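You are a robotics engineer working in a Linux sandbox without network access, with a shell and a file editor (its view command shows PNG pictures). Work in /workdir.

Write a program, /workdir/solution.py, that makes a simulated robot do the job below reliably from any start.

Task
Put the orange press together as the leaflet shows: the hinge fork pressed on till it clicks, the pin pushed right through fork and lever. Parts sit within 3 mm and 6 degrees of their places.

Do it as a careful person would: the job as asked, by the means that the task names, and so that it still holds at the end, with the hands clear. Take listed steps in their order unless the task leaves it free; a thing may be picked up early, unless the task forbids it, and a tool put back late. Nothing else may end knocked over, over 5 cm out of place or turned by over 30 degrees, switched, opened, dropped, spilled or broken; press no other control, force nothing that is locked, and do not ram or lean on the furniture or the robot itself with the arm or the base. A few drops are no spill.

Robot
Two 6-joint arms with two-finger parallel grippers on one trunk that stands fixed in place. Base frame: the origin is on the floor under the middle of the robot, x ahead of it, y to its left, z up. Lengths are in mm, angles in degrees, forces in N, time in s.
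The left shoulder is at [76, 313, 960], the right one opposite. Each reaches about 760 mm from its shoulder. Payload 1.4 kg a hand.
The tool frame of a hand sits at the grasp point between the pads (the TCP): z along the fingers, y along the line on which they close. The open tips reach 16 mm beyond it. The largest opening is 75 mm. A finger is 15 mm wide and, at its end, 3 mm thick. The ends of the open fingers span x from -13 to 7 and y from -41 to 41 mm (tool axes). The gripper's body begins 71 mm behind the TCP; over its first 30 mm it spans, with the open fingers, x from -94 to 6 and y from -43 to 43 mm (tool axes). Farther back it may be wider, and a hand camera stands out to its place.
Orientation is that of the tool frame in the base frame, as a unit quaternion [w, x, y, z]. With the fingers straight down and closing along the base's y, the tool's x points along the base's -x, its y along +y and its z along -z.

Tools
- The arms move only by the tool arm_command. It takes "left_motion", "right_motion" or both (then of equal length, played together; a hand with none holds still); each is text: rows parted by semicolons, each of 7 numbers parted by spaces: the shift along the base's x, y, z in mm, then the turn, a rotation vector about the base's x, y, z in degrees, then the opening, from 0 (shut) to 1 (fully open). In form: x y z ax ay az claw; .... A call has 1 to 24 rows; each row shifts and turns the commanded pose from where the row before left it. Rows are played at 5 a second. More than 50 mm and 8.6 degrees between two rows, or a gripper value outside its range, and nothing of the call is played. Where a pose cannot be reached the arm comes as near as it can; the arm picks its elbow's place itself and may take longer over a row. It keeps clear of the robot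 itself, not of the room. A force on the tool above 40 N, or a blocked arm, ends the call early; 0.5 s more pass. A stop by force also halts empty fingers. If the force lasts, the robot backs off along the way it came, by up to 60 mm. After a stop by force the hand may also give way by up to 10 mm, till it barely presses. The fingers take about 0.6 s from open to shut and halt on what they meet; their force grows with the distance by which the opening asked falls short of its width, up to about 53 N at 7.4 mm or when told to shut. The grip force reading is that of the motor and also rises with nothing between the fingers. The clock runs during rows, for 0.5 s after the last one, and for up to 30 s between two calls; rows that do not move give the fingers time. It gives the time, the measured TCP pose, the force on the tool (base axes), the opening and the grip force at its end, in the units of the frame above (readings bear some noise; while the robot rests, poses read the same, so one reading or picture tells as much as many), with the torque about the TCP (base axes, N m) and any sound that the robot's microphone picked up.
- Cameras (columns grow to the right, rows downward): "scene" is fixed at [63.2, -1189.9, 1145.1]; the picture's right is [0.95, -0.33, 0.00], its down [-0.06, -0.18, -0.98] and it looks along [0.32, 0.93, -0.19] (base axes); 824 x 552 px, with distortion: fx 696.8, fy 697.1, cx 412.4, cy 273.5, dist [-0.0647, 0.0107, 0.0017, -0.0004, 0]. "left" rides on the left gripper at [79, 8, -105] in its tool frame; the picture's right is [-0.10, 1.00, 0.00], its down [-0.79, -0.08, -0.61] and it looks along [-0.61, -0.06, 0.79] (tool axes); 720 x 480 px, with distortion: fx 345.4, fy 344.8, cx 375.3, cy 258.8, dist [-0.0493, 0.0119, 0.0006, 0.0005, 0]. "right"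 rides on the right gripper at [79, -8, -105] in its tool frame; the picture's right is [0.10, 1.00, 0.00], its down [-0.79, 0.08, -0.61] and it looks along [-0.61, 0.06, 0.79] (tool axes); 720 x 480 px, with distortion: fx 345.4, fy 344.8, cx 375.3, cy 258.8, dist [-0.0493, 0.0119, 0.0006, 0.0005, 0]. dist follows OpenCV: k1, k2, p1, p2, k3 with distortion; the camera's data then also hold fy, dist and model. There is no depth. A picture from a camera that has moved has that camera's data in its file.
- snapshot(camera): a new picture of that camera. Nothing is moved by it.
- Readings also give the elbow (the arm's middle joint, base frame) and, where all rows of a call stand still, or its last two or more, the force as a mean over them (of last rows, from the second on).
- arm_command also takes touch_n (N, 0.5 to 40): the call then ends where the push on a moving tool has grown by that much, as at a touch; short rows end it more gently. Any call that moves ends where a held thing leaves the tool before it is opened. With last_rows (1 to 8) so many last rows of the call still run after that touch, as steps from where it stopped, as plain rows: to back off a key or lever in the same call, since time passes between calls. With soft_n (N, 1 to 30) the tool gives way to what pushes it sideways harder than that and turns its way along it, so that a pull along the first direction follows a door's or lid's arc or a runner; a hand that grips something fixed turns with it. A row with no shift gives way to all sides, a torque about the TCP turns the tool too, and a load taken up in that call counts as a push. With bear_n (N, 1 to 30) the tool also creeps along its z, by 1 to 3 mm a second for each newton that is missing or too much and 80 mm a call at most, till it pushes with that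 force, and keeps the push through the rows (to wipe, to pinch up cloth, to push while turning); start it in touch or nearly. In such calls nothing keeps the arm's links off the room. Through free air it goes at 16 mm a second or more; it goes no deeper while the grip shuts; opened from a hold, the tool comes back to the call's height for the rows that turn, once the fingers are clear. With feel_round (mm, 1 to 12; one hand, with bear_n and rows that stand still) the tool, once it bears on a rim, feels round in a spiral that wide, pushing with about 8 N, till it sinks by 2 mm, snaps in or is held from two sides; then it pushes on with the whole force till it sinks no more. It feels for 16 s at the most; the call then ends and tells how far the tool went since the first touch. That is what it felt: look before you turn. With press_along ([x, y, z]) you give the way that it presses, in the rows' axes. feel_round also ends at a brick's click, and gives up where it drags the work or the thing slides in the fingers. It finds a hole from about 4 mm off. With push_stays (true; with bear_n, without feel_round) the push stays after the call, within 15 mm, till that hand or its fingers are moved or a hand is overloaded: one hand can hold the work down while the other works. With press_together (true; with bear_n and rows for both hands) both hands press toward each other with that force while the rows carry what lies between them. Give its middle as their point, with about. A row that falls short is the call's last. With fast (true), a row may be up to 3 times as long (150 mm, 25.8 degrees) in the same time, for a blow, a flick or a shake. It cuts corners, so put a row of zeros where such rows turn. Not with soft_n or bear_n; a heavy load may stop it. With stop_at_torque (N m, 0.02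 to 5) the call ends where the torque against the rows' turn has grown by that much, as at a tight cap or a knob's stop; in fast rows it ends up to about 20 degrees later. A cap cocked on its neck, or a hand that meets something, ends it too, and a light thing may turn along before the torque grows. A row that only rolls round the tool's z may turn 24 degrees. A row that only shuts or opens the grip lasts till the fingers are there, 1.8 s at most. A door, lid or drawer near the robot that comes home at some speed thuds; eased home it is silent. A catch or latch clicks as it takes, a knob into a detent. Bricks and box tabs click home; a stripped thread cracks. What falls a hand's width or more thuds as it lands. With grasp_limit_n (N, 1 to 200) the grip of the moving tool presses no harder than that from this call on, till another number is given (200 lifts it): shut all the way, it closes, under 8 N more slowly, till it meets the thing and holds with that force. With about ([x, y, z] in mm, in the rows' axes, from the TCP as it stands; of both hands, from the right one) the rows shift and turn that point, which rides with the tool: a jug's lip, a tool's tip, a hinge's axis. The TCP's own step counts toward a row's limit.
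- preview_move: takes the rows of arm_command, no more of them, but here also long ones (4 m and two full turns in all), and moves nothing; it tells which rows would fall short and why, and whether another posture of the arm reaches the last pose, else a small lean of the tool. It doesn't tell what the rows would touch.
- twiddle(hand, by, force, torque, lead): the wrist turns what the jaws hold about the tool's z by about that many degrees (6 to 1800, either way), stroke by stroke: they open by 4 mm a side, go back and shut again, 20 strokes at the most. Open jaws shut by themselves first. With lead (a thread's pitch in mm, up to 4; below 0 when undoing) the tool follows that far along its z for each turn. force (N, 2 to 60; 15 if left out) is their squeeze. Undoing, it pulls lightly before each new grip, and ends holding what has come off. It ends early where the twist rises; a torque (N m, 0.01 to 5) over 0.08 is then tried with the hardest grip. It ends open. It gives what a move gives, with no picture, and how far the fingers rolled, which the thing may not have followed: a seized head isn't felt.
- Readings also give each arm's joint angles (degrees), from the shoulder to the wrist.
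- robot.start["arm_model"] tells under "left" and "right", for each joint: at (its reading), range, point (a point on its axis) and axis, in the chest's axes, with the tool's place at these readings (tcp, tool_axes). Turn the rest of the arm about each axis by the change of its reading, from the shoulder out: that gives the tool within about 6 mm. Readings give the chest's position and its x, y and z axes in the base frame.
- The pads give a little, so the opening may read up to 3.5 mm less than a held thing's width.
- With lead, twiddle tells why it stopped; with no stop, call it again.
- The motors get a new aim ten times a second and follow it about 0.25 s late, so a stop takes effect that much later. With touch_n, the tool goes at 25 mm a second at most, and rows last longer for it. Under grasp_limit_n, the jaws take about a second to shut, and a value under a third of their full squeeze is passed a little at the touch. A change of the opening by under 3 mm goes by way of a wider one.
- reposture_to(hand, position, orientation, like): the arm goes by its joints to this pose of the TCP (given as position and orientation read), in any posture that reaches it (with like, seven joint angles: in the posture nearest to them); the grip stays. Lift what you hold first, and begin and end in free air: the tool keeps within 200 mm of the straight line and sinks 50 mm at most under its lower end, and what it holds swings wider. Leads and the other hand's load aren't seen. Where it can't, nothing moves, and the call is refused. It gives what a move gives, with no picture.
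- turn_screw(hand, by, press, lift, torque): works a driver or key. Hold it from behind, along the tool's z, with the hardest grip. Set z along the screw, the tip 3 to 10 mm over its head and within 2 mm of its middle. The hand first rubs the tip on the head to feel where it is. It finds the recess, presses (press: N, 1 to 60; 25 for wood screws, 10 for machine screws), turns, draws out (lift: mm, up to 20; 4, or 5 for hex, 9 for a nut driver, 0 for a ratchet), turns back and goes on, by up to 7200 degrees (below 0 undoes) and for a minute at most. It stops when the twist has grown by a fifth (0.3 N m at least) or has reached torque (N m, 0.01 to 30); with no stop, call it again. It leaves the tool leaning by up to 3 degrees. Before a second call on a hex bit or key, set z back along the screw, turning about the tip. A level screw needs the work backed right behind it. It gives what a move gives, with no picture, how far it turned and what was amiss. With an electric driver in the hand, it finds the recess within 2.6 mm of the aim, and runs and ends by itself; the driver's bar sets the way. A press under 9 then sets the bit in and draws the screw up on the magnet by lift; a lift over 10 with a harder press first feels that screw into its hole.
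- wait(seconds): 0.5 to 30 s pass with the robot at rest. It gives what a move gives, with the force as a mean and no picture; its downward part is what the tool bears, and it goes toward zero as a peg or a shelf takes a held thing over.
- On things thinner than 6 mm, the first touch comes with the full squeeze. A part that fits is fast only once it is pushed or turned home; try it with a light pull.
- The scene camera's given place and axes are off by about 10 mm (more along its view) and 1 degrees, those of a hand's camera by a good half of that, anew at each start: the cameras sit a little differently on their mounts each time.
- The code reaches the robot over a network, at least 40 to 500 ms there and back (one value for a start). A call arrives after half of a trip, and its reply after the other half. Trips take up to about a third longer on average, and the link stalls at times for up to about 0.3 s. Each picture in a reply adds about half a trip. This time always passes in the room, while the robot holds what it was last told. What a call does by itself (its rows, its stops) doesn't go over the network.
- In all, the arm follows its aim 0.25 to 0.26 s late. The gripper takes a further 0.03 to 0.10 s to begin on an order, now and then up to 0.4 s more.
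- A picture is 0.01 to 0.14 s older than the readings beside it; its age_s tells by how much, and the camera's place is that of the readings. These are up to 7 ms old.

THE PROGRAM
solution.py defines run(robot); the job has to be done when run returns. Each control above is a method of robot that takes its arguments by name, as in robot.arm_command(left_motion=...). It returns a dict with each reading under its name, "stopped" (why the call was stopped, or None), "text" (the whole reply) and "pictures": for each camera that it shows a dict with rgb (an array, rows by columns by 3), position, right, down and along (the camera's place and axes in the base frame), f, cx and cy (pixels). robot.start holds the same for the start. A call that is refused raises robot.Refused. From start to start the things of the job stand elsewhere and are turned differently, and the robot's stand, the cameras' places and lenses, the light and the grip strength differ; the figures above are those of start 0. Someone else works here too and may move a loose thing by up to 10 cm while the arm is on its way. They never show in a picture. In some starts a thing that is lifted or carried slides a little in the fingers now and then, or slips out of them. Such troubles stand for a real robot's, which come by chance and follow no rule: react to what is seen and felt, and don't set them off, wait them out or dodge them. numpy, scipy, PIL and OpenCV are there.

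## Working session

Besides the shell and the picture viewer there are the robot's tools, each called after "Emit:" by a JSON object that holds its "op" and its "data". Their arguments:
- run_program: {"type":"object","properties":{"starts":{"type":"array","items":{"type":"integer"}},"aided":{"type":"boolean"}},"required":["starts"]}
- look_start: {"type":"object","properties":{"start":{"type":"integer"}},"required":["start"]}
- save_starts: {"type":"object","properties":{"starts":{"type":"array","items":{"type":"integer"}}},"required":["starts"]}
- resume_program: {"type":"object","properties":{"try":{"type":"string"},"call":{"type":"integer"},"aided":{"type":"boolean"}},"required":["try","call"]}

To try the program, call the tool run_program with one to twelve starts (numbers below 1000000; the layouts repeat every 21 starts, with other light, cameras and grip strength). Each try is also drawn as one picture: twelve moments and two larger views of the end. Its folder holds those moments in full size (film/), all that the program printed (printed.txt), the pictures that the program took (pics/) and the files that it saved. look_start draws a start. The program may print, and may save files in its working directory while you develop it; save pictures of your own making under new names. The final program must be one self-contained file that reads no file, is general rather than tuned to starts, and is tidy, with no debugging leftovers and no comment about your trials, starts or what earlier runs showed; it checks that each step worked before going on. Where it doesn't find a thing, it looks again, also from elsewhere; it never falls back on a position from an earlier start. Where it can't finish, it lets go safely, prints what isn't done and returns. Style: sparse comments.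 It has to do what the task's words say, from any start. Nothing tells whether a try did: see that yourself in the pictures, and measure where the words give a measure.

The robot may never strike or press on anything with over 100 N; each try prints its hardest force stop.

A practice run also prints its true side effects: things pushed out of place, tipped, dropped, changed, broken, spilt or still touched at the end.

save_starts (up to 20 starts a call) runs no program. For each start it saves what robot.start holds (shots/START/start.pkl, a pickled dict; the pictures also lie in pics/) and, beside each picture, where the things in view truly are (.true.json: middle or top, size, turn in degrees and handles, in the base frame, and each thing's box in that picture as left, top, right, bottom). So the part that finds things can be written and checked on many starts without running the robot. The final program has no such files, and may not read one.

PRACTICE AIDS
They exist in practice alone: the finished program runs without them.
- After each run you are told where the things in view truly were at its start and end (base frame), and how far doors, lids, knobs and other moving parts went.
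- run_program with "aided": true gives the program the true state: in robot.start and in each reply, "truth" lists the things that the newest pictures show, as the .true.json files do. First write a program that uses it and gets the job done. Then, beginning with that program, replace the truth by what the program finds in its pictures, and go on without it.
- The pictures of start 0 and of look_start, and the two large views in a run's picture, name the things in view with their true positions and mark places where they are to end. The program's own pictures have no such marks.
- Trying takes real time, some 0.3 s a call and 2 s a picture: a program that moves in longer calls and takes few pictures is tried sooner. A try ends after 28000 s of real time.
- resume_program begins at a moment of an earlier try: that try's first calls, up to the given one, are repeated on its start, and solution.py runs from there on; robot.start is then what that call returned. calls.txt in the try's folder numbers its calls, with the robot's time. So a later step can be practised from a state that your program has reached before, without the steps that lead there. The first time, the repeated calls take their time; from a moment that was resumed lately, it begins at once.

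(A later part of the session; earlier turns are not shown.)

View /workdir/runs/003_start1/pics/000_scene.png

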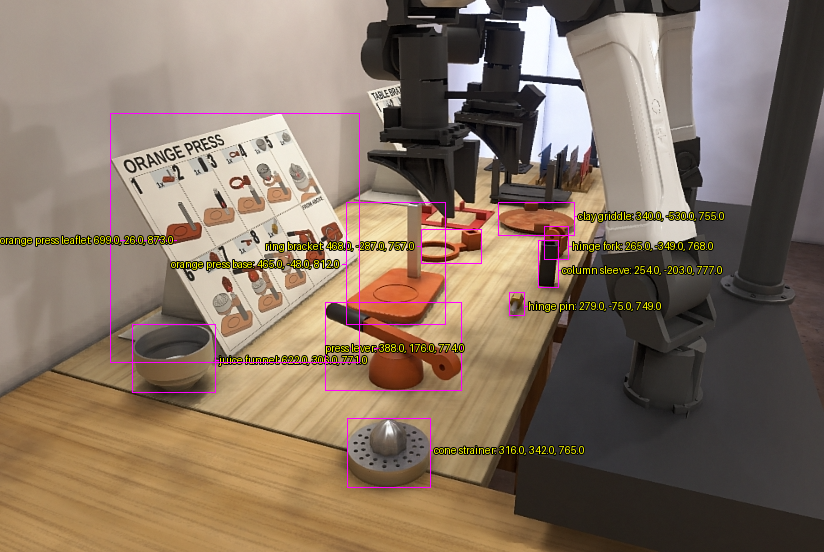

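View /workdir/runs/003_start1/pics/000_left.png

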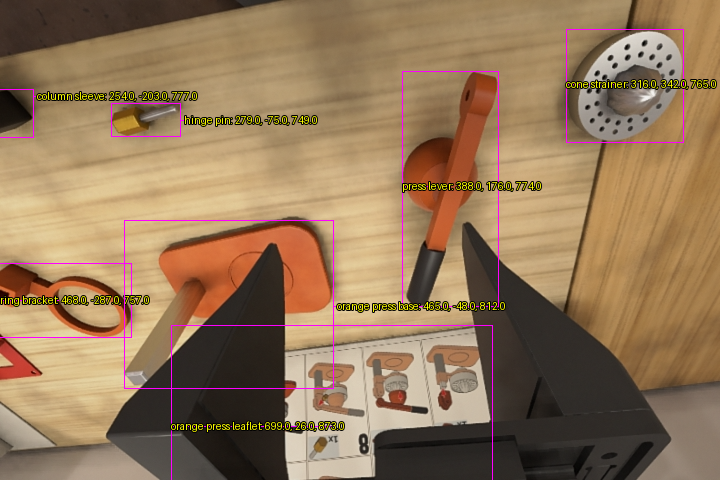

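```bash
mkdir -p /workdir/dev && cd /workdir/dev && cat > kin.py <<'E'
import numpy as np, cv2
from scipy.spatial.transform import Rotation as Rot

def rotv(v):
    return cv2.Rodrigues(np.asarray(v, float).reshape(3))[0]
def logr(R):
    return Rot.from_matrix(R).as_rotvec()
def rx(d): return rotv([np.radians(d), 0, 0])
def ry(d): return rotv([0, np.radians(d), 0])
def rz(d): return rotv([0, 0, np.radians(d)])
def pose(R=np.eye(3), p=(0, 0, 0)):
    T = np.eye(4); T[:3, :3] = R; T[:3, 3] = p
    return T
def inv(T):
    return pose(T[:3, :3].T, -T[:3, :3].T @ T[:3, 3])
def quat_R(q):
    return Rot.from_quat([q[1], q[2], q[3], q[0]]).as_matrix()
def R_quat(R):
    q = Rot.from_matrix(R).as_quat()
    return [float(q[3]), float(q[0]), float(q[1]), float(q[2])]
DOWN = np.diag([-1., 1., -1.])
def aim(yaw, tilt=0, roll=0):
    return rz(yaw) @ ry(-tilt) @ DOWN @ rz(roll)

class Kin:
    J = [0, 1, 3, 4, 5, 6]
    def __init__(self, start, side):
        m = start['arm_model'][side]
        C = np.array(start['chest axes'], float).T
        c = np.array(start['chest position'], float)
        self.q0 = np.radians(m['at'])[self.J]
        self.lim = np.radians(m['range'])[self.J]
        self.pt = np.array(m['point'])[self.J] @ C.T + c
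        ax = np.array(m['axis'])[self.J] @ C.T
        self.ax = ax / np.linalg.norm(ax, axis=1)[:, None]
        U, _, Vt = np.linalg.svd(C @ np.array(m['tool_axes']).T)
        self.T0 = pose(U @ Vt, C @ m['tcp'] + c)
    def fk(self, q):
        R, t = np.eye(3), np.zeros(3)
        P, A = np.zeros((6, 3)), np.zeros((6, 3))
        for i in range(6):
            P[i], A[i] = R @ self.pt[i] + t, R @ self.ax[i]
            Ri = rotv(self.ax[i] * (q[i] - self.q0[i]))
            t = t + R @ (self.pt[i] - Ri @ self.pt[i]); R = R @ Ri
        return pose(R, t) @ self.T0, P, A
    def ik(self, T, q=None):
        if q is None:
            q = self.q0.copy()
        q = q.copy()
        for _ in range(60):
            F, P, A = self.fk(q)
            e = np.r_[T[:3, 3] - F[:3, 3], 200 * logr(T[:3, :3] @ F[:3, :3].T)]
            if np.linalg.norm(e) < .2:
                return q
            Jm = np.r_[np.cross(A, F[:3, 3] - P).T, 200 * A.T]
            d = np.linalg.solve(Jm.T @ Jm + 100 * np.eye(6), Jm.T @ e)
            q = np.clip(q + d * min(1, .4 / np.abs(d).max()), self.lim[:, 0], self.lim[:, 1])
        return None
E
cat > /tmp/t.py <<'E'
import sys; sys.path.insert(0,'/workdir/dev')
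from kin import *
import pickle
np.set_printoptions(precision=1,suppress=True,linewidth=150)
d=pickle.load(open('/workdir/shots/1/start.pkl','rb'))
for side in ['left','right']:
    K=Kin(d,side)
    print(side, np.degrees(K.q0))
    T,P,A=K.fk(np.radians([0,0,90,90,90,0]))
    np.set_printoptions(precision=3)
    print(T,P,A,sep='\n')
np.set_printoptions(precision=1)
K=Kin(d,'right')
for z in [750,780,850,930,1000]:
  for tilt in [-30,-15,0,15,30,45,60]:
    ok=[r for r in range(100,800,10) if K.ik(pose(aim(0,tilt),[60+r,-300,z])) is not None]
    print(z,tilt,ok[:1],ok[-1:])
E
python3 /tmp/t.py
```

```text
left [32.6 18.5 85.8 75.6 90.1 32.5]
[[  -1.       0.       0.     281.212]
 [   0.       1.      -0.     299.923]
 [  -0.      -0.      -1.    1043.807]
 [   0.       0.       0.       1.   ]]
[[  60.22   299.976  919.2  ]
 [  80.192  299.91   960.1  ]
 [  80.193  299.935 1224.099]
 [ 325.214  299.842 1284.172]
 [ 364.706  299.91  1210.162]
 [ 325.216  299.87  1174.872]]
[[ 0.  0. -1.]
 [ 0.  1.  0.]
 [ 0.  1. -0.]
 [ 0.  1. -0.]
 [ 1. -0.  0.]
 [-0.  0.  1.]]
right [28.47 11.55 94.66 73.96 89.8  28.68]
[[  -1.       0.       0.     280.977]
 [   0.       1.      -0.    -300.139]
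 [  -0.      -0.      -1.    1043.837]
 [   0.       0.       0.       1.   ]]
[[  59.98  -300.024  919.2  ]
 [  80.028 -299.983  960.1  ]
 [  79.963 -299.948 1224.133]
 [ 325.01  -300.107 1284.126]
 [ 364.472 -300.13  1210.142]
 [ 325.023 -300.175 1174.825]]
[[ 0.  0.  1.]
 [ 0.  1.  0.]
 [ 0.  1. -0.]
 [ 0.  1. -0.]
 [-1.  0. -0.]
 [ 0. -0. -1.]]
750 -30 [100] [350]
750 -15 [100] [430]
750 0 [100] [490]
750 15 [120] [550]
750 30 [190] [610]
750 45 [250] [670]
750 60 [330] [720]
780 -30 [100] [350]
780 -15 [100] [420]
780 0 [100] [480]
780 15 [100] [550]
780 30 [180] [610]
780 45 [250] [670]
780 60 [290] [720]
850 -30 [100] [310]
850 -15 [100] [390]
850 0 [100] [470]
850 15 [100] [530]
850 30 [100] [600]
850 45 [140] [660]
850 60 [280] [720]
930 -30 [100] [220]
930 -15 [100] [330]
930 0 [100] [430]
930 15 [100] [510]
930 30 [100] [570]
930 45 [100] [640]
930 60 [170] [700]
1000 -30 [] []
1000 -15 [] []
1000 0 [100] [350]
1000 15 [100] [460]
1000 30 [100] [540]
1000 45 [100] [610]
1000 60 [110] [680]
```

```bash
cd /workdir/dev && cat > expl_head.py <<'E'
import pickle, time
np.set_printoptions(precision=1, suppress=True, linewidth=170)
class Arm:
    def __init__(s, robot, side):
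        s.robot, s.side = robot, side
        s.kin = Kin(robot.start, side) if 'arm_model' in robot.start else None
        s.take(robot.start)
        s.cmd = s.T.copy(); s.claw = 1.0
    def take(s, r):
        s.r = r
        if s.side + '_position' in r:
            s.T = pose(quat_R(r[s.side + '_orientation']), r[s.side + '_position'])
            s.q = np.radians(r[s.side + '_joint angles'])[Kin.J]
    def go(s, T, claw=None, step=40, **kw):
        if claw is not None: s.claw = claw
        d = T[:3, 3] - s.cmd[:3, 3]; w = np.degrees(logr(T[:3, :3] @ s.cmd[:3, :3].T))
        n = int(max(1, np.ceil(np.linalg.norm(d) / step), np.ceil(np.linalg.norm(w) / 8)))
        row = ' '.join('%.3f' % v for v in [*(d / n), *(w / n), s.claw])
        while n > 0:
            k = min(n, 24); n -= k
            r = s.robot.arm_command(**{s.side + '_motion': ';'.join([row] * k)}, **kw)
            s.take(r)
        s.cmd = T.copy()
        print(s.side, 't', r['time_s'], 'cmd', T[:3, 3], 'err', s.T[:3, 3] - T[:3, 3], np.degrees(logr(s.T[:3, :3] @ T[:3, :3].T)), 'F', r[s.side + '_wrist_force'], 'w', r[s.side+'_gripper_width'], r['stopped'], list(r.get('pictures', {})))
        return r
LOG = []
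def snap(robot, cam, arm=None):
    r = robot.snapshot(camera=cam)
    LOG.append({'cam': cam, 'pic': r['pictures'][cam], 'T': None if arm is None else arm.T, 'q': None if arm is None else arm.q})
    return r
def view(target, dist, yaw, tilt, up=12, roll=0):
    R = aim(yaw, tilt, roll)
    a = np.radians(37.6 - up)
    ray = R @ np.array([-np.sin(a), 0, np.cos(a)])
    c = np.array(target) - dist * ray
    return pose(R, c - R @ np.array([79, 0, -105]))
E
cat > e1.py <<'E'
def run(robot):
    L, R = Arm(robot, 'left'), Arm(robot, 'right')
    r = R.go(pose(aim(0), [280, -330, 1000]))
    print(r['text']); print(r.keys())
    for T in [pose(aim(0, 35), [480, 26, 1010]), pose(aim(0, 45), [560, 100, 1000]), pose(aim(0, 45), [560, -60, 1000]), pose(aim(0, 45), [540, -60, 960]), pose(aim(0, 45), [540, 100, 960])]:
        L.go(T)
        r = snap(robot, 'left', L)
    print(r['text']); print(r.keys())
    r = robot.wait(seconds=1); print(r['text'])
    print(robot.preview_move(left_motion='400 0 0 0 0 0 1'))
    pickle.dump(LOG, open('log.pkl', 'wb'))
E
cat kin.py expl_head.py e1.py > ../solution.py
```

```text
(no output)
```

Emit:
{"op": "run_program", "data": {"starts": [1]}}

```text
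start 1: the program ran to its end; ended at 10 s after 13 calls; force stops 0; side effects: none; picture: runs/004_start1/film.png
truly, at the start (base frame, mm): column sleeve middle [254.0, -203.0, 777.0], turned 14.0 degrees; ring bracket middle [468.0, -287.0, 757.0], turned -135.0 degrees; juice funnel middle [622.0, 306.0, 771.0], turned 6.0 degrees; cone strainer middle [316.0, 342.0, 765.0], turned -29.0 degrees; press lever middle [388.0, 176.0, 774.0], turned 162.0 degrees; hinge pin middle [279.0, -75.0, 749.0], turned 5.0 degrees; hinge fork middle [265.0, -349.0, 768.0], turned 167.0 degrees; orange press base middle [465.0, -48.0, 812.0], turned -90.0 degrees; orange press leaflet middle [699.0, 26.0, 873.0], turned -89.0 degrees; clay griddle middle [340.0, -530.0, 755.0], turned -70.0 degrees
truly, at the end (base frame, mm): column sleeve middle [254.0, -203.0, 777.0], turned 14.0 degrees; ring bracket middle [468.0, -287.0, 757.0], turned -135.0 degrees; juice funnel middle [622.0, 306.0, 771.0], turned 6.0 degrees; cone strainer middle [316.0, 342.0, 765.0], turned -29.0 degrees; press lever middle [388.0, 176.0, 774.0], turned 162.0 degrees; hinge pin middle [279.0, -75.0, 749.0], turned 5.0 degrees; hinge fork middle [265.0, -349.0, 768.0], turned 167.0 degrees; orange press leaflet middle [699.0, 26.0, 873.0], turned -89.0 degrees; orange press base middle [465.0, -48.0, 812.0], turned -90.0 degrees; clay griddle middle [340.0, -530.0, 755.0], turned -70.0 degrees; pot frame middle [525.0, -510.0, 750.0], turned -90.0 degrees
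.04, -0.03, -0.02]
right_gripper_width: 74.8
right_grip_force: 0.0
right_joint angles: [-6.5, -0.8, 0.0, 101.7, 79.7, 90.5, -6.4]
right_elbow: [77.1, -304.7, 1223.8]
right joints allow a turn about the tool's z of: [130.0, -120.0]
chest position: [0.1, -0.0, 960.1]
chest axes: [[1.0, 0.0, 0.0], [0.0, 1.0, 0.0], [0.0, 0.0, 1.0]]
dict_keys(['stopped', 'text', 'time_s', 'left_position', 'left_orientation', 'left_wrist_force', 'left_ft_torque', 'left_gripper_width', 'left_grip_force', 'left_joint angles', 'left_elbow', 'right_position', 'right_orientation', 'right_wrist_force', 'right_ft_torque', 'right_gripper_width', 'right_grip_force', 'right_joint angles', 'right_elbow', "right joints allow a turn about the tool's z of", 'chest position', 'chest axes', 'pictures'])
left t 3.2 cmd [ 480.   26. 1010.] err [-0.7  1.9  1.3] [-0.3  0.1  0.3] F [-2.5, 1.4, -1.0] w 75.0 None []
left t 4.4 cmd [ 560.  100. 1000.] err [ 1.2  1.5 -1.8] [0.2 0.2 0.1] F [-0.2, -1.5, 0.7] w 75.0 None []
left t 5.7 cmd [ 560.  -60. 1000.] err [ 0.8 43.9  5.1] [-0.6 -0.7 -0.1] F [-2.5, 2.0, -0.4] w 75.0 None []
left t 6.7 cmd [540. -60. 960.] err [ 0.  47.4 -3.7] [ 0.5  0.8 -0. ] F [5.6, -3.1, 2.0] w 75.0 None []
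left t 8.1 cmd [540. 100. 960.] err [-0.2 44.8 -1.6] [0.2 0.2 0.1] F [3.1, -1.5, 0.2] w 75.0 None []
taken
dict_keys(['stopped', 'text', 'taken', 'pictures'])
time_s: 9.8
left_position: [539.8, 146.0, 958.1]
left_orientation: [0.38, -0.001, 0.925, 0.003]
left_wrist_force: [0.7, 0.2, 1.1]
left_mean force: [1.48, -0.67, -0.01]
left_ft_torque: [0.02, -0.01, -0.01]
left_gripper_width: 75.0
left_grip_force: 0.0
left_joint angles: [21.5, 23.3, 0.0, 89.8, 24.4, 105.3, 15.7]
left_elbow: [176.7, 254.3, 1201.4]
right_position: [280.3, -331.4, 997.2]
right_orientation: [-0.005, 0.001, 1.0, -0.003]
right_wrist_force: [0.0, -0.2, -0.6]
right_mean force: [0.04, -0.02, -0.36]
right_ft_torque: [-0.02, 0.0, 0.0]
right_gripper_width: 74.8
right_grip_force: 0.1
right_joint angles: [-6.5, -0.8, 0.0, 101.7, 79.7, 90.5, -6.4]
right_elbow: [77.1, -304.7, 1223.8]
chest position: [0.1, -0.0, 960.1]
chest axes: [[1.0, 0.0, 0.0], [0.0, 1.0, 0.0], [0.0, 0.0, 1.0]]
{'stopped': None, 'text': 'left hand would fall short: row 1 (row 1: the arm is stretched; short by 268.0 mm and 0.0 degrees; no clear posture reaches the last pose from here)', 'left hand would fall short': 'row 1 (row 1: the arm is stretched; short by 268.0 mm and 0.0 degrees; no clear posture reaches the last pose from here)', 'pictures': {}}
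```

```bash
cd /workdir/runs/004_start1; ls . pics; cat calls.txt | cut -c1-250; head -c 1500 printed.txt
```

```text
.:
calls.txt
film
film.png
log.pkl
pics
printed.txt
solution.py

pics:
000_left.json
000_left.png
000_right.json
000_right.png
000_scene.json
000_scene.png
003_left.json
003_left.png
005_left.json
005_left.png
008_left.json
008_left.png
010_left.json
010_left.png
012_left.json
012_left.png
1 1.6 s arm_command
2 3.2 s arm_command
3 3.2 s snapshot
4 4.4 s arm_command
5 4.5 s snapshot
6 5.7 s arm_command
7 5.7 s snapshot
8 6.7 s arm_command
9 6.7 s snapshot
10 8.1 s arm_command
11 8.2 s snapshot
12 9.8 s wait
13 9.8 s preview_move
right t 1.6 cmd [ 280. -330. 1000.] err [ 0.  -1.6 -2.9] [-0.3  0.6 -0.1] F [-0.8, 0.8, -1.1] w 74.8 None []
time_s: 1.6
left_position: [316.8, 108.2, 968.0]
left_orientation: [0.002, 0.0, 1.0, 0.0]
left_wrist_force: [0.6, 0.2, -0.9]
left_ft_torque: [0.01, -0.02, 0.0]
left_gripper_width: 75.0
left_grip_force: 0.0
left_joint angles: [32.6, 18.5, 0.0, 85.8, 75.6, 90.1, 32.6]
left_elbow: [146.1, 243.6, 1211.3]
right_position: [280.0, -331.6, 997.1]
right_orientation: [-0.005, 0.001, 1.0, -0.003]
right_wrist_force: [-0.8, 0.8, -1.1]
right_ft_torque: [-0.04, -0.03, -0.02]
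right_gripper_width: 74.8
right_grip_force: 0.0
right_joint angles: [-6.5, -0.8, 0.0, 101.7, 79.7, 90.5, -6.4]
right_elbow: [77.1, -304.7, 1223.8]
right joints allow a turn about the tool's z of: [130.0, -120.0]
chest position: [0.1, -0.0, 960.1]
chest axes: [[1.0, 0.0, 0.0], [0.0, 1.0, 0.0], [0.0, 0.0, 1.0]]
dict_keys(['stopped', 'text', 'time_s', 'left_position', 'left_orientation', 'left_wrist_force', 'left_ft_torque', 'left_gripper_width', 'left_grip_force', 'left_joint angles', 'left_elbow', 'right_position', 'right_orientation', 'right_wrist_force', 'right_ft_torque', 'right_gripper_width', 'right_grip_force', 'right_joint angles', 'right_elbow', "right joints allow a turn about the tool's z of", 'chest position', 'chest axes', 'pictures'])
left t 3.2 cmd [ 480.   26. 1010.] err [-0.7  1.9  1.3] [-0.3  0.1  0.3] F [-2.5, 1.4, -1.0] w 75.0 None []
left t 4.4 cmd [ 560.  100. 1000.] err [ 1.2  1.5 -1.8] [0.2 
```

```bash
cd /workdir/runs/004_start1; python3 -c "
import glob,cv2,numpy as np
f=[x for x in sorted(glob.glob('pics/*left.png'))][-5:]
ims=[cv2.rotate(cv2.imread(x),cv2.ROTATE_180) for x in f]+[np.zeros((480,720,3),np.uint8)]
cv2.imwrite('/tmp/a.png',np.vstack([np.hstack(ims[i:i+2]) for i in (0,2,4)]))
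"
```

```text
(no output)
```

View /tmp/a.png

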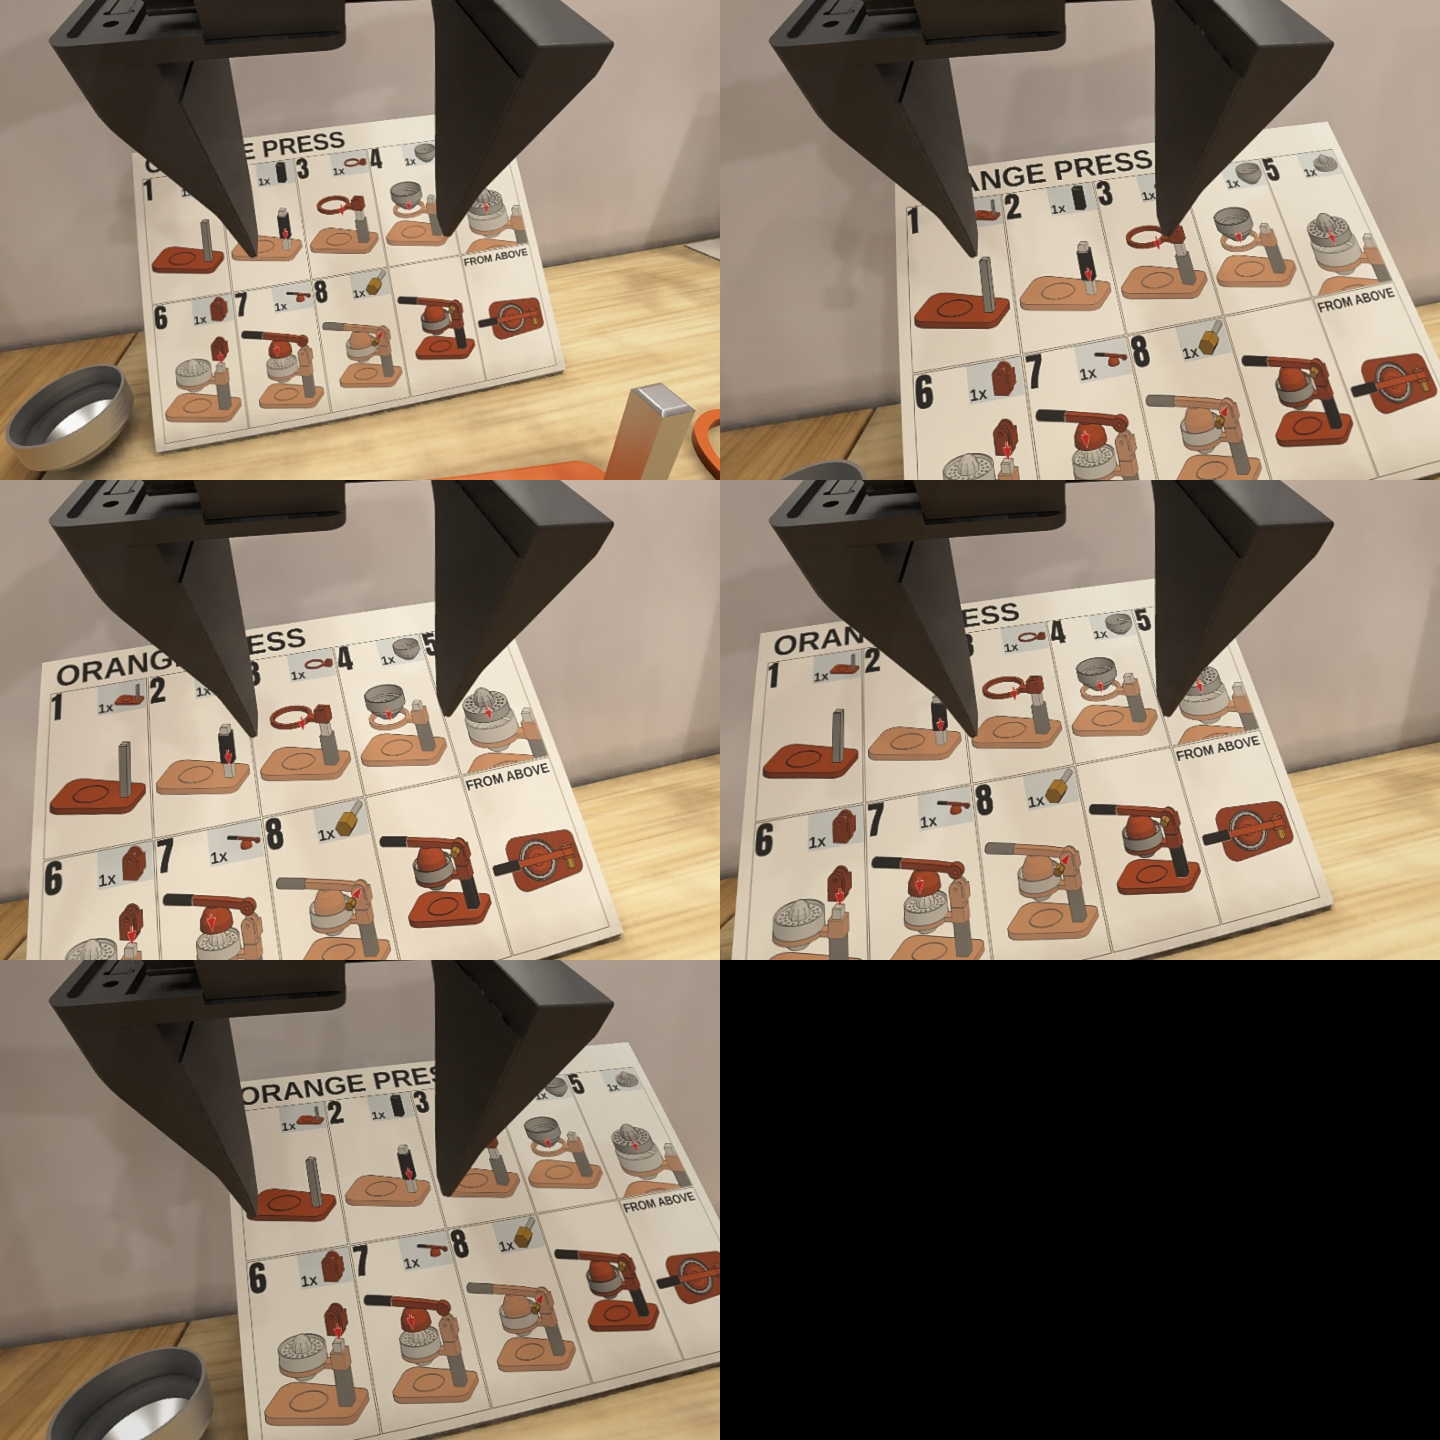

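```bash
cd /workdir/runs/004_start1; python3 -c "
import glob,cv2,numpy as np
a=cv2.rotate(cv2.imread('pics/008_left.png'),cv2.ROTATE_180)
b=cv2.rotate(cv2.imread('pics/012_left.png'),cv2.ROTATE_180)
A=cv2.resize(a[290:480,260:620],None,fx=4,fy=4,interpolation=cv2.INTER_CUBIC)
B=cv2.resize(b[270:480,240:600],None,fx=4,fy=4,interpolation=cv2.INTER_CUBIC)
cv2.imwrite('/tmp/a.png',np.vstack([A,B]))
"; cat printed.txt | grep -n -i "short\|clear" | head
```

```text
51:{'stopped': None, 'text': 'left hand would fall short: row 1 (row 1: the arm is stretched; short by 268.0 mm and 0.0 degrees; no clear posture reaches the last pose from here)', 'left hand would fall short': 'row 1 (row 1: the arm is stretched; short by 268.0 mm and 0.0 degrees; no clear posture reaches the last pose from here)', 'pictures': {}}
```

View /tmp/a.png

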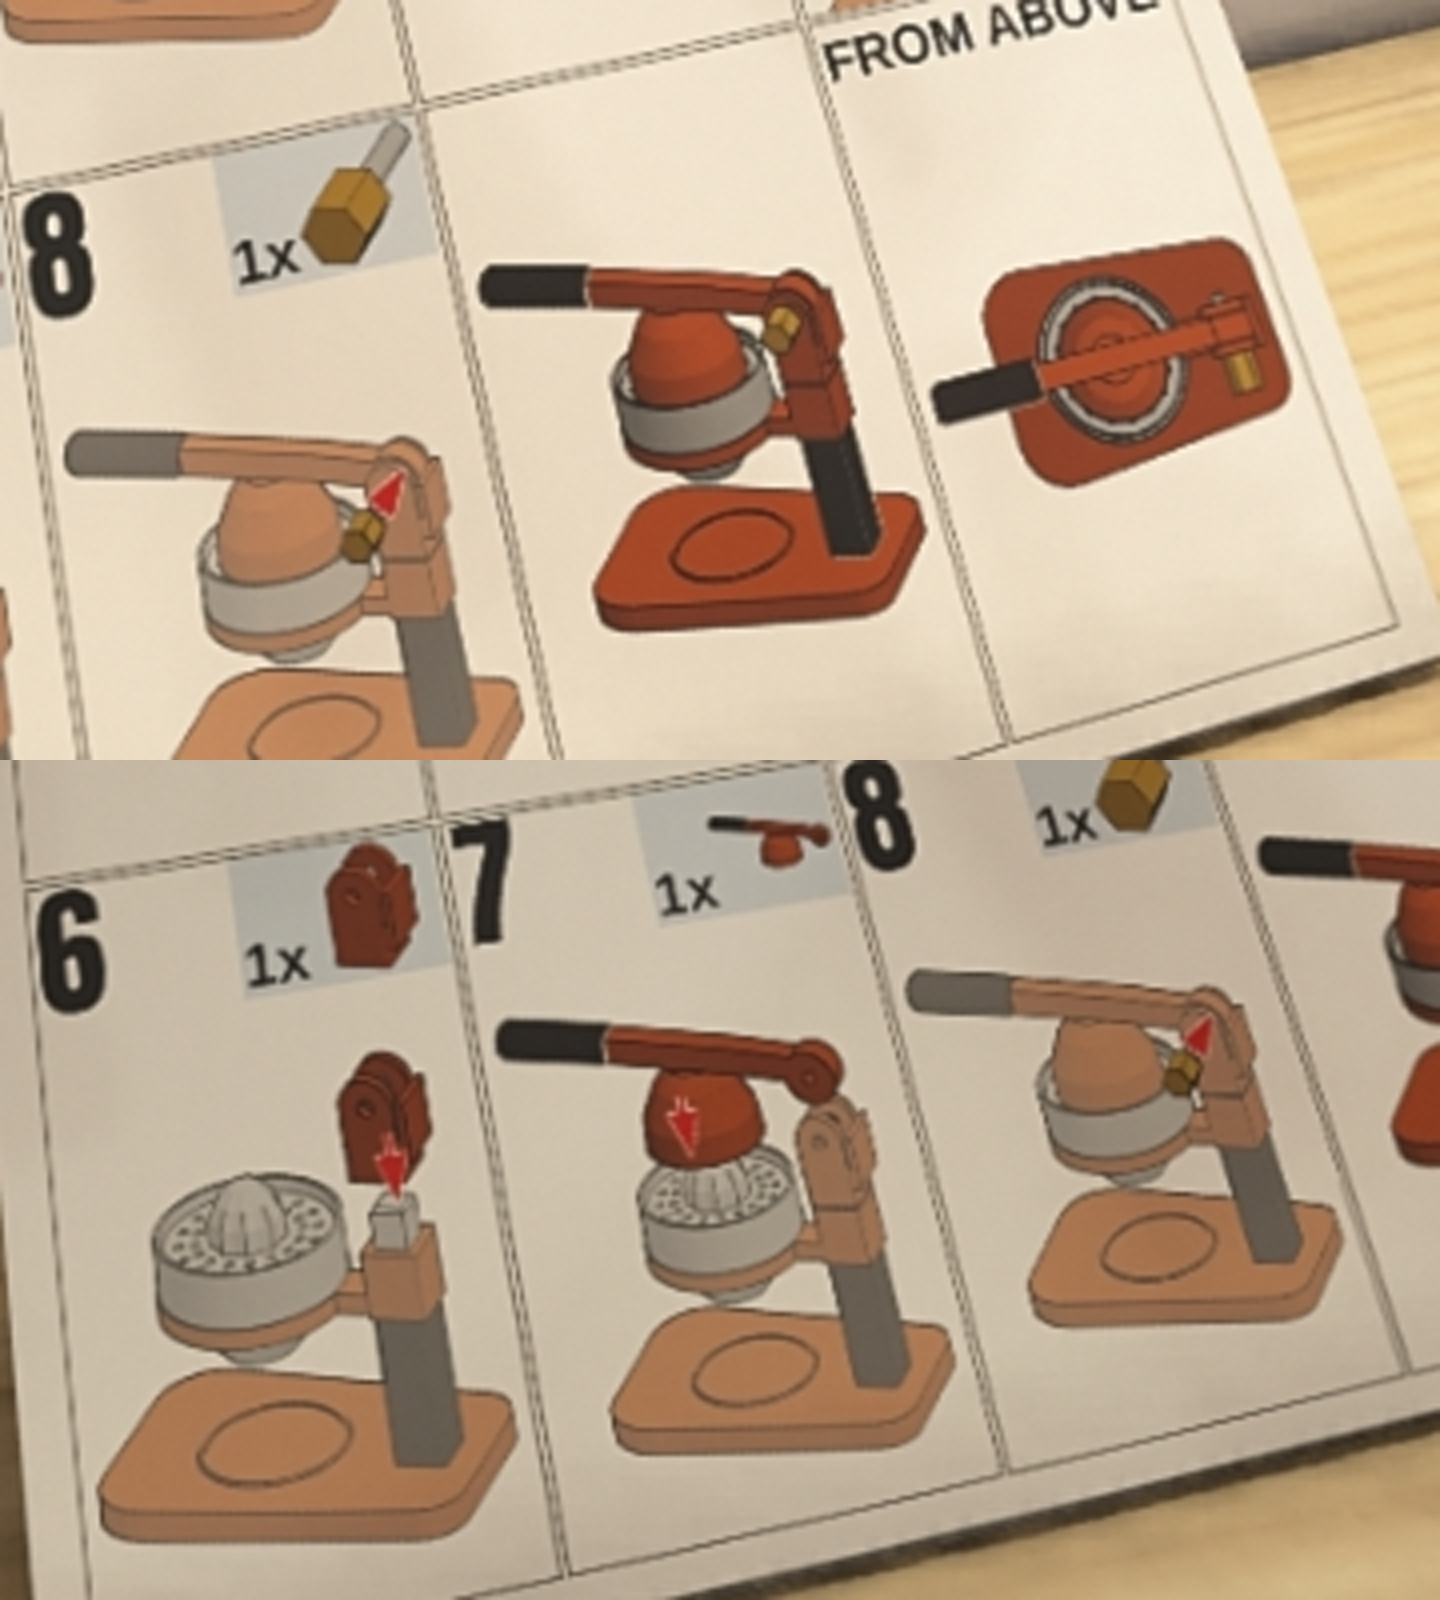

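```bash
cd /workdir/dev && cat > e2.py <<'E'
PARTS = dict(sleeve=(254, -203, 777), ring=(468, -287, 757), funnel=(622, 306, 771), strainer=(316, 342, 765), lever=(388, 176, 774), pin=(279, -75, 749), fork=(265, -349, 768), base=(465, -48, 790))
def plan(start):
    out = []
    for side, names in (('right', ['fork', 'sleeve', 'pin', 'ring', 'base']), ('left', ['base', 'lever', 'strainer', 'funnel'])):
        K = Kin(start, side)
        for n in names:
            c = np.array(PARTS[n], float)
            for yaw, tilt in ((-80, 0), (-40, 12), (0, -20), (0, 25), (40, 12), (80, 0), (100,-15),(-100,-15)):
                for dist in range({'base': 230, 'lever': 200, 'ring': 170}.get(n, 150), 300, 10):
                    T = view(c, dist, yaw, tilt, up=17)
                    pts = np.array([[0, 40, 16], [0, -40, 16], [-94, 43, -71], [-94, -43, -71], [95, 0, -90]]) @ T[:3, :3].T + T[:3, 3]
                    if T[2, 3] < 845 or pts[:, 2].min() < 830: continue
                    if np.linalg.norm(T[:2, 3] - [465, -100]) < 90 and T[2, 3] < 915: continue
                    if (pts[:, 0] - (pts[:, 2] - 740) * .45 > 590)[np.abs(pts[:, 1] - 26) < 240].any(): continue
                    if pts[4, 0] < 150 and pts[4, 2] < 900: continue
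                    q = K.ik(T)
                    if q is not None and (q - K.lim[:, 0]).min() > .08 and (K.lim[:, 1] - q).min() > .08 and q[2] > .4:
                        out.append((side, n, T)); break
    return out
def run(robot):
    A = {s: Arm(robot, s) for s in ('left', 'right')}
    A['left'].go(pose(aim(0), [280, 400, 960]))
    last = 'right'
    for side, n, T in plan(robot.start):
        a = A[side]
        if side != last:
            U = A[last].cmd.copy(); U[2, 3] = 930; A[last].go(U)
            A[last].go(pose(aim(0), [280, -400, 960])); last = side
        if np.linalg.norm(T[:2, 3] - a.cmd[:2, 3]) > 30 and min(T[2, 3], a.cmd[2, 3]) < 915:
            U = a.cmd.copy(); U[2, 3] = max(915, U[2, 3]); a.go(U)
            U = T.copy(); U[2, 3] = max(915, U[2, 3]); a.go(U)
        r = a.go(T)
        a.cmd = a.cmd if np.linalg.norm(a.T[:3, 3] - T[:3, 3]) < 10 else a.T.copy()
        snap(robot, side, a); LOG[-1]['name'] = n
    pickle.dump(LOG, open('log.pkl', 'wb'))
E
cat kin.py expl_head.py e2.py > ../solution.py; cd ..; python3 -c "
from solution import *
P=plan(pickle.load(open('shots/1/start.pkl','rb')))
print(len(P))
import collections; print(collections.Counter((s,n) for s,n,T in P))"
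```

```text
51
Counter({('right', 'fork'): 8, ('right', 'sleeve'): 8, ('left', 'strainer'): 8, ('right', 'ring'): 7, ('left', 'lever'): 7, ('right', 'pin'): 6, ('right', 'base'): 4, ('left', 'base'): 2, ('left', 'funnel'): 1})
```

Emit:
{"op": "run_program", "data": {"starts": [1]}}

```text
start 1: the program ran to its end; ended at 176 s after 163 calls; force stops 0; side effects: none; picture: runs/005_start1/film.png
truly, at the start (base frame, mm): column sleeve middle [254.0, -203.0, 777.0], turned 14.0 degrees; ring bracket middle [468.0, -287.0, 757.0], turned -135.0 degrees; juice funnel middle [622.0, 306.0, 771.0], turned 6.0 degrees; cone strainer middle [316.0, 342.0, 765.0], turned -29.0 degrees; press lever middle [388.0, 176.0, 774.0], turned 162.0 degrees; hinge pin middle [279.0, -75.0, 749.0], turned 5.0 degrees; hinge fork middle [265.0, -349.0, 768.0], turned 167.0 degrees; orange press base middle [465.0, -48.0, 812.0], turned -90.0 degrees; orange press leaflet middle [699.0, 26.0, 873.0], turned -89.0 degrees; clay griddle middle [340.0, -530.0, 755.0], turned -70.0 degrees
truly, at the end (base frame, mm): column sleeve middle [254.0, -203.0, 777.0], turned 14.0 degrees; ring bracket middle [468.0, -287.0, 757.0], turned -135.0 degrees; juice funnel middle [622.0, 306.0, 771.0], turned 6.0 degrees; cone strainer middle [316.0, 342.0, 765.0], turned -29.0 degrees; press lever middle [388.0, 176.0, 774.0], turned 162.0 degrees; hinge pin middle [279.0, -75.0, 749.0], turned 5.0 degrees; hinge fork middle [265.0, -349.0, 768.0], turned 167.0 degrees; clay griddle middle [340.0, -530.0, 755.0], turned -70.0 degrees; orange press leaflet middle [699.0, 26.0, 873.0], turned -89.0 degrees; pot frame middle [525.0, -510.0, 750.0], turned -90.0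 degrees; orange press base middle [465.0, -48.0, 812.0], turned -90.0 degrees; brazier base middle [391.0, -735.0, 799.0], turned -90.0 degrees
8 -0.7] [  -0.2   -0.1 -146.7] F [1.4, 0.1, 0.4] w 75.0 None []
left t 143.0 cmd [382.9 146.8 851.2] err [ 0.3 56.7  3.1] [   0.6   -0.3 -146.7] F [-0.1, 0.0, 0.9] w 75.0 None []
left t 144.1 cmd [383.2 203.5 915. ] err [-3.4 -0.1 -4.6] [ 0.   0.7 -0.1] F [0.3, 0.4, -0.6] w 75.0 None []
left t 144.8 cmd [317.5 333.5 915. ] err [  62.7 -128.8   -4.9] [   6.  -21. -165.] F [0.5, -0.5, 0.0] w 75.0 None []
left t 145.8 cmd [317.5 333.5 847.2] err [  64.9 -128.2   -0.7] [   6.7  -21.2 -164.9] F [0.3, 0.1, 1.0] w 75.0 None []
left t 146.8 cmd [382.4 205.3 915. ] err [-4.  -0.3 -2.3] [ 0.   0.7 -0.1] F [0.6, -0.8, -1.0] w 75.0 None []
left t 151.3 cmd [309.4 347.6 915. ] err [-1.5 -2.  -1.4] [0.2 0.2 0.4] F [0.7, 0.6, -0.5] w 75.0 None []
left t 152.3 cmd [309.4 347.6 847.2] err [-0.4 -1.7  0.3] [ 0.4 -0.5  0.3] F [0.4, 0.3, 0.3] w 75.0 None []
left t 153.3 cmd [309.4 347.6 915. ] err [-3.6 -2.9 -2.6] [0.3 0.3 0.3] F [-3.0, 0.1, -1.7] w 75.0 None []
left t 155.3 cmd [352.1 342.  915. ] err [-0.9 -2.3 -1. ] [ 0.2 -0.5 -0.4] F [-2.8, -0.5, -0.4] w 75.0 None []
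left t 156.2 cmd [352.1 342.  849.3] err [-0.4 -1.4 -0.5] [ 0.2 -0.5 -0.3] F [0.2, 1.0, 1.0] w 75.0 None []
left t 157.2 cmd [352.1 342.  915. ] err [ 0.1 -1.5 -2.2] [ 0.1  0.  -0.2] F [-0.3, 0.0, -1.9] w 75.0 None []
left t 159.0 cmd [281.9 342.  915. ] err [-1.5 -1.  -1.8] [0.1 0.3 0.1] F [2.2, -0.5, 2.7] w 75.0 None []
left t 160.1 cmd [281.9 342.  850.2] err [-1.7 -0.5 -1.6] [ 0.2 -0.3  0.2] F [-0.3, -0.1, 2.0] w 75.0 None []
left t 161.9 cmd [309.4 336.4 847.2] err [-2.3 -2.9 -1.3] [-0.  -0.2  0.1] F [-2.1, -0.5, -0.8] w 75.0 None []
left t 163.7 cmd [317.5 350.5 847.2] err [-2.5 -1.3 -1.7] [ 0.4  0.2 -0.1] F [-1.0, -0.8, 0.4] w 75.0 None []
left t 165.2 cmd [311.  370.2 852.1] err [-1.1 -0.1 -1.3] [ 0.5  0.3 -0.4] F [0.8, 0.1, -0.7] w 75.0 None []
left t 166.2 cmd [311.  370.2 915. ] err [-4.  -1.1 -3.6] [-0.1  0.6 -0. ] F [-1.8, -1.9, -1.3] w 75.0 None []
left t 168.1 cmd [311.  313.8 915. ] err [-1.7 39.1 -1.4] [  -0.7   -0.6 -113.8] F [0.9, 0.7, 0.4] w 75.0 None []
left t 169.1 cmd [311.  313.8 852.1] err [-0.6 40.3  0.5] [  -0.    -0.6 -113.8] F [-0.5, 0.6, 0.3] w 75.0 None []
left t 170.1 cmd [310.4 354.1 915. ] err [-2.8 -1.2 -3.8] [-0.3  0.6  0.2] F [-1.3, -0.6, -0.7] w 75.0 None []
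left t 174.5 cmd [595.1 306.  915. ] err [ 0.2  0.3 -1.3] [ 0.1 -1.   0.5] F [-6.0, -0.4, -1.0] w 75.0 None []
left t 175.4 cmd [595.1 306.  849.2] err [1.5 0.3 1.1] [ 0.1 -1.   0.5] F [2.2, -0.2, 0.8] w 75.0 None []
```

```bash
cd /workdir; cat > dev/crops.py <<'E'
import sys,pickle,cv2,numpy as np
L=pickle.load(open('/workdir/runs/005_start1/log.pkl','rb'))
PARTS = dict(sleeve=(254, -203, 777), ring=(468, -287, 757), funnel=(622, 306, 771), strainer=(316, 342, 765), lever=(388, 176, 774), pin=(279, -75, 749), fork=(265, -349, 768), base=(465, -48, 790))
def sheet(name,half,size,cols,fn):
    ims=[]
    for i,l in enumerate(L):
        if l['name'] not in name: continue
        p=l['pic']; d=np.array(PARTS[l['name']])-p['position']
        u=p['cx']+p['f']*(d@p['right'])/(d@p['along']); v=p['cy']+p['f']*(d@p['down'])/(d@p['along'])
        im=cv2.getRectSubPix(p['rgb'],(2*half,2*half),(float(u),float(v)))
        im=cv2.resize(im[::-1,::-1,::-1],(size,size),interpolation=cv2.INTER_CUBIC)
        cv2.putText(im,str(i),(5,20),0,.7,(0,255,0),2)
        ims.append(im)
    while len(ims)%cols: ims.append(ims[0]*0)
    cv2.imwrite(fn,np.vstack([np.hstack(ims[i:i+cols]) for i in range(0,len(ims),cols)]))
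sheet(['fork'],85,400,4,'/tmp/a.png')
sheet(['sleeve','pin'],95,300,5,'/tmp/b.png')
sheet(['ring'],170,400,4,'/tmp/c.png')
sheet(['lever'],220,400,4,'/tmp/d.png')
E
python3 dev/crops.py
```

```text
(no output)
```

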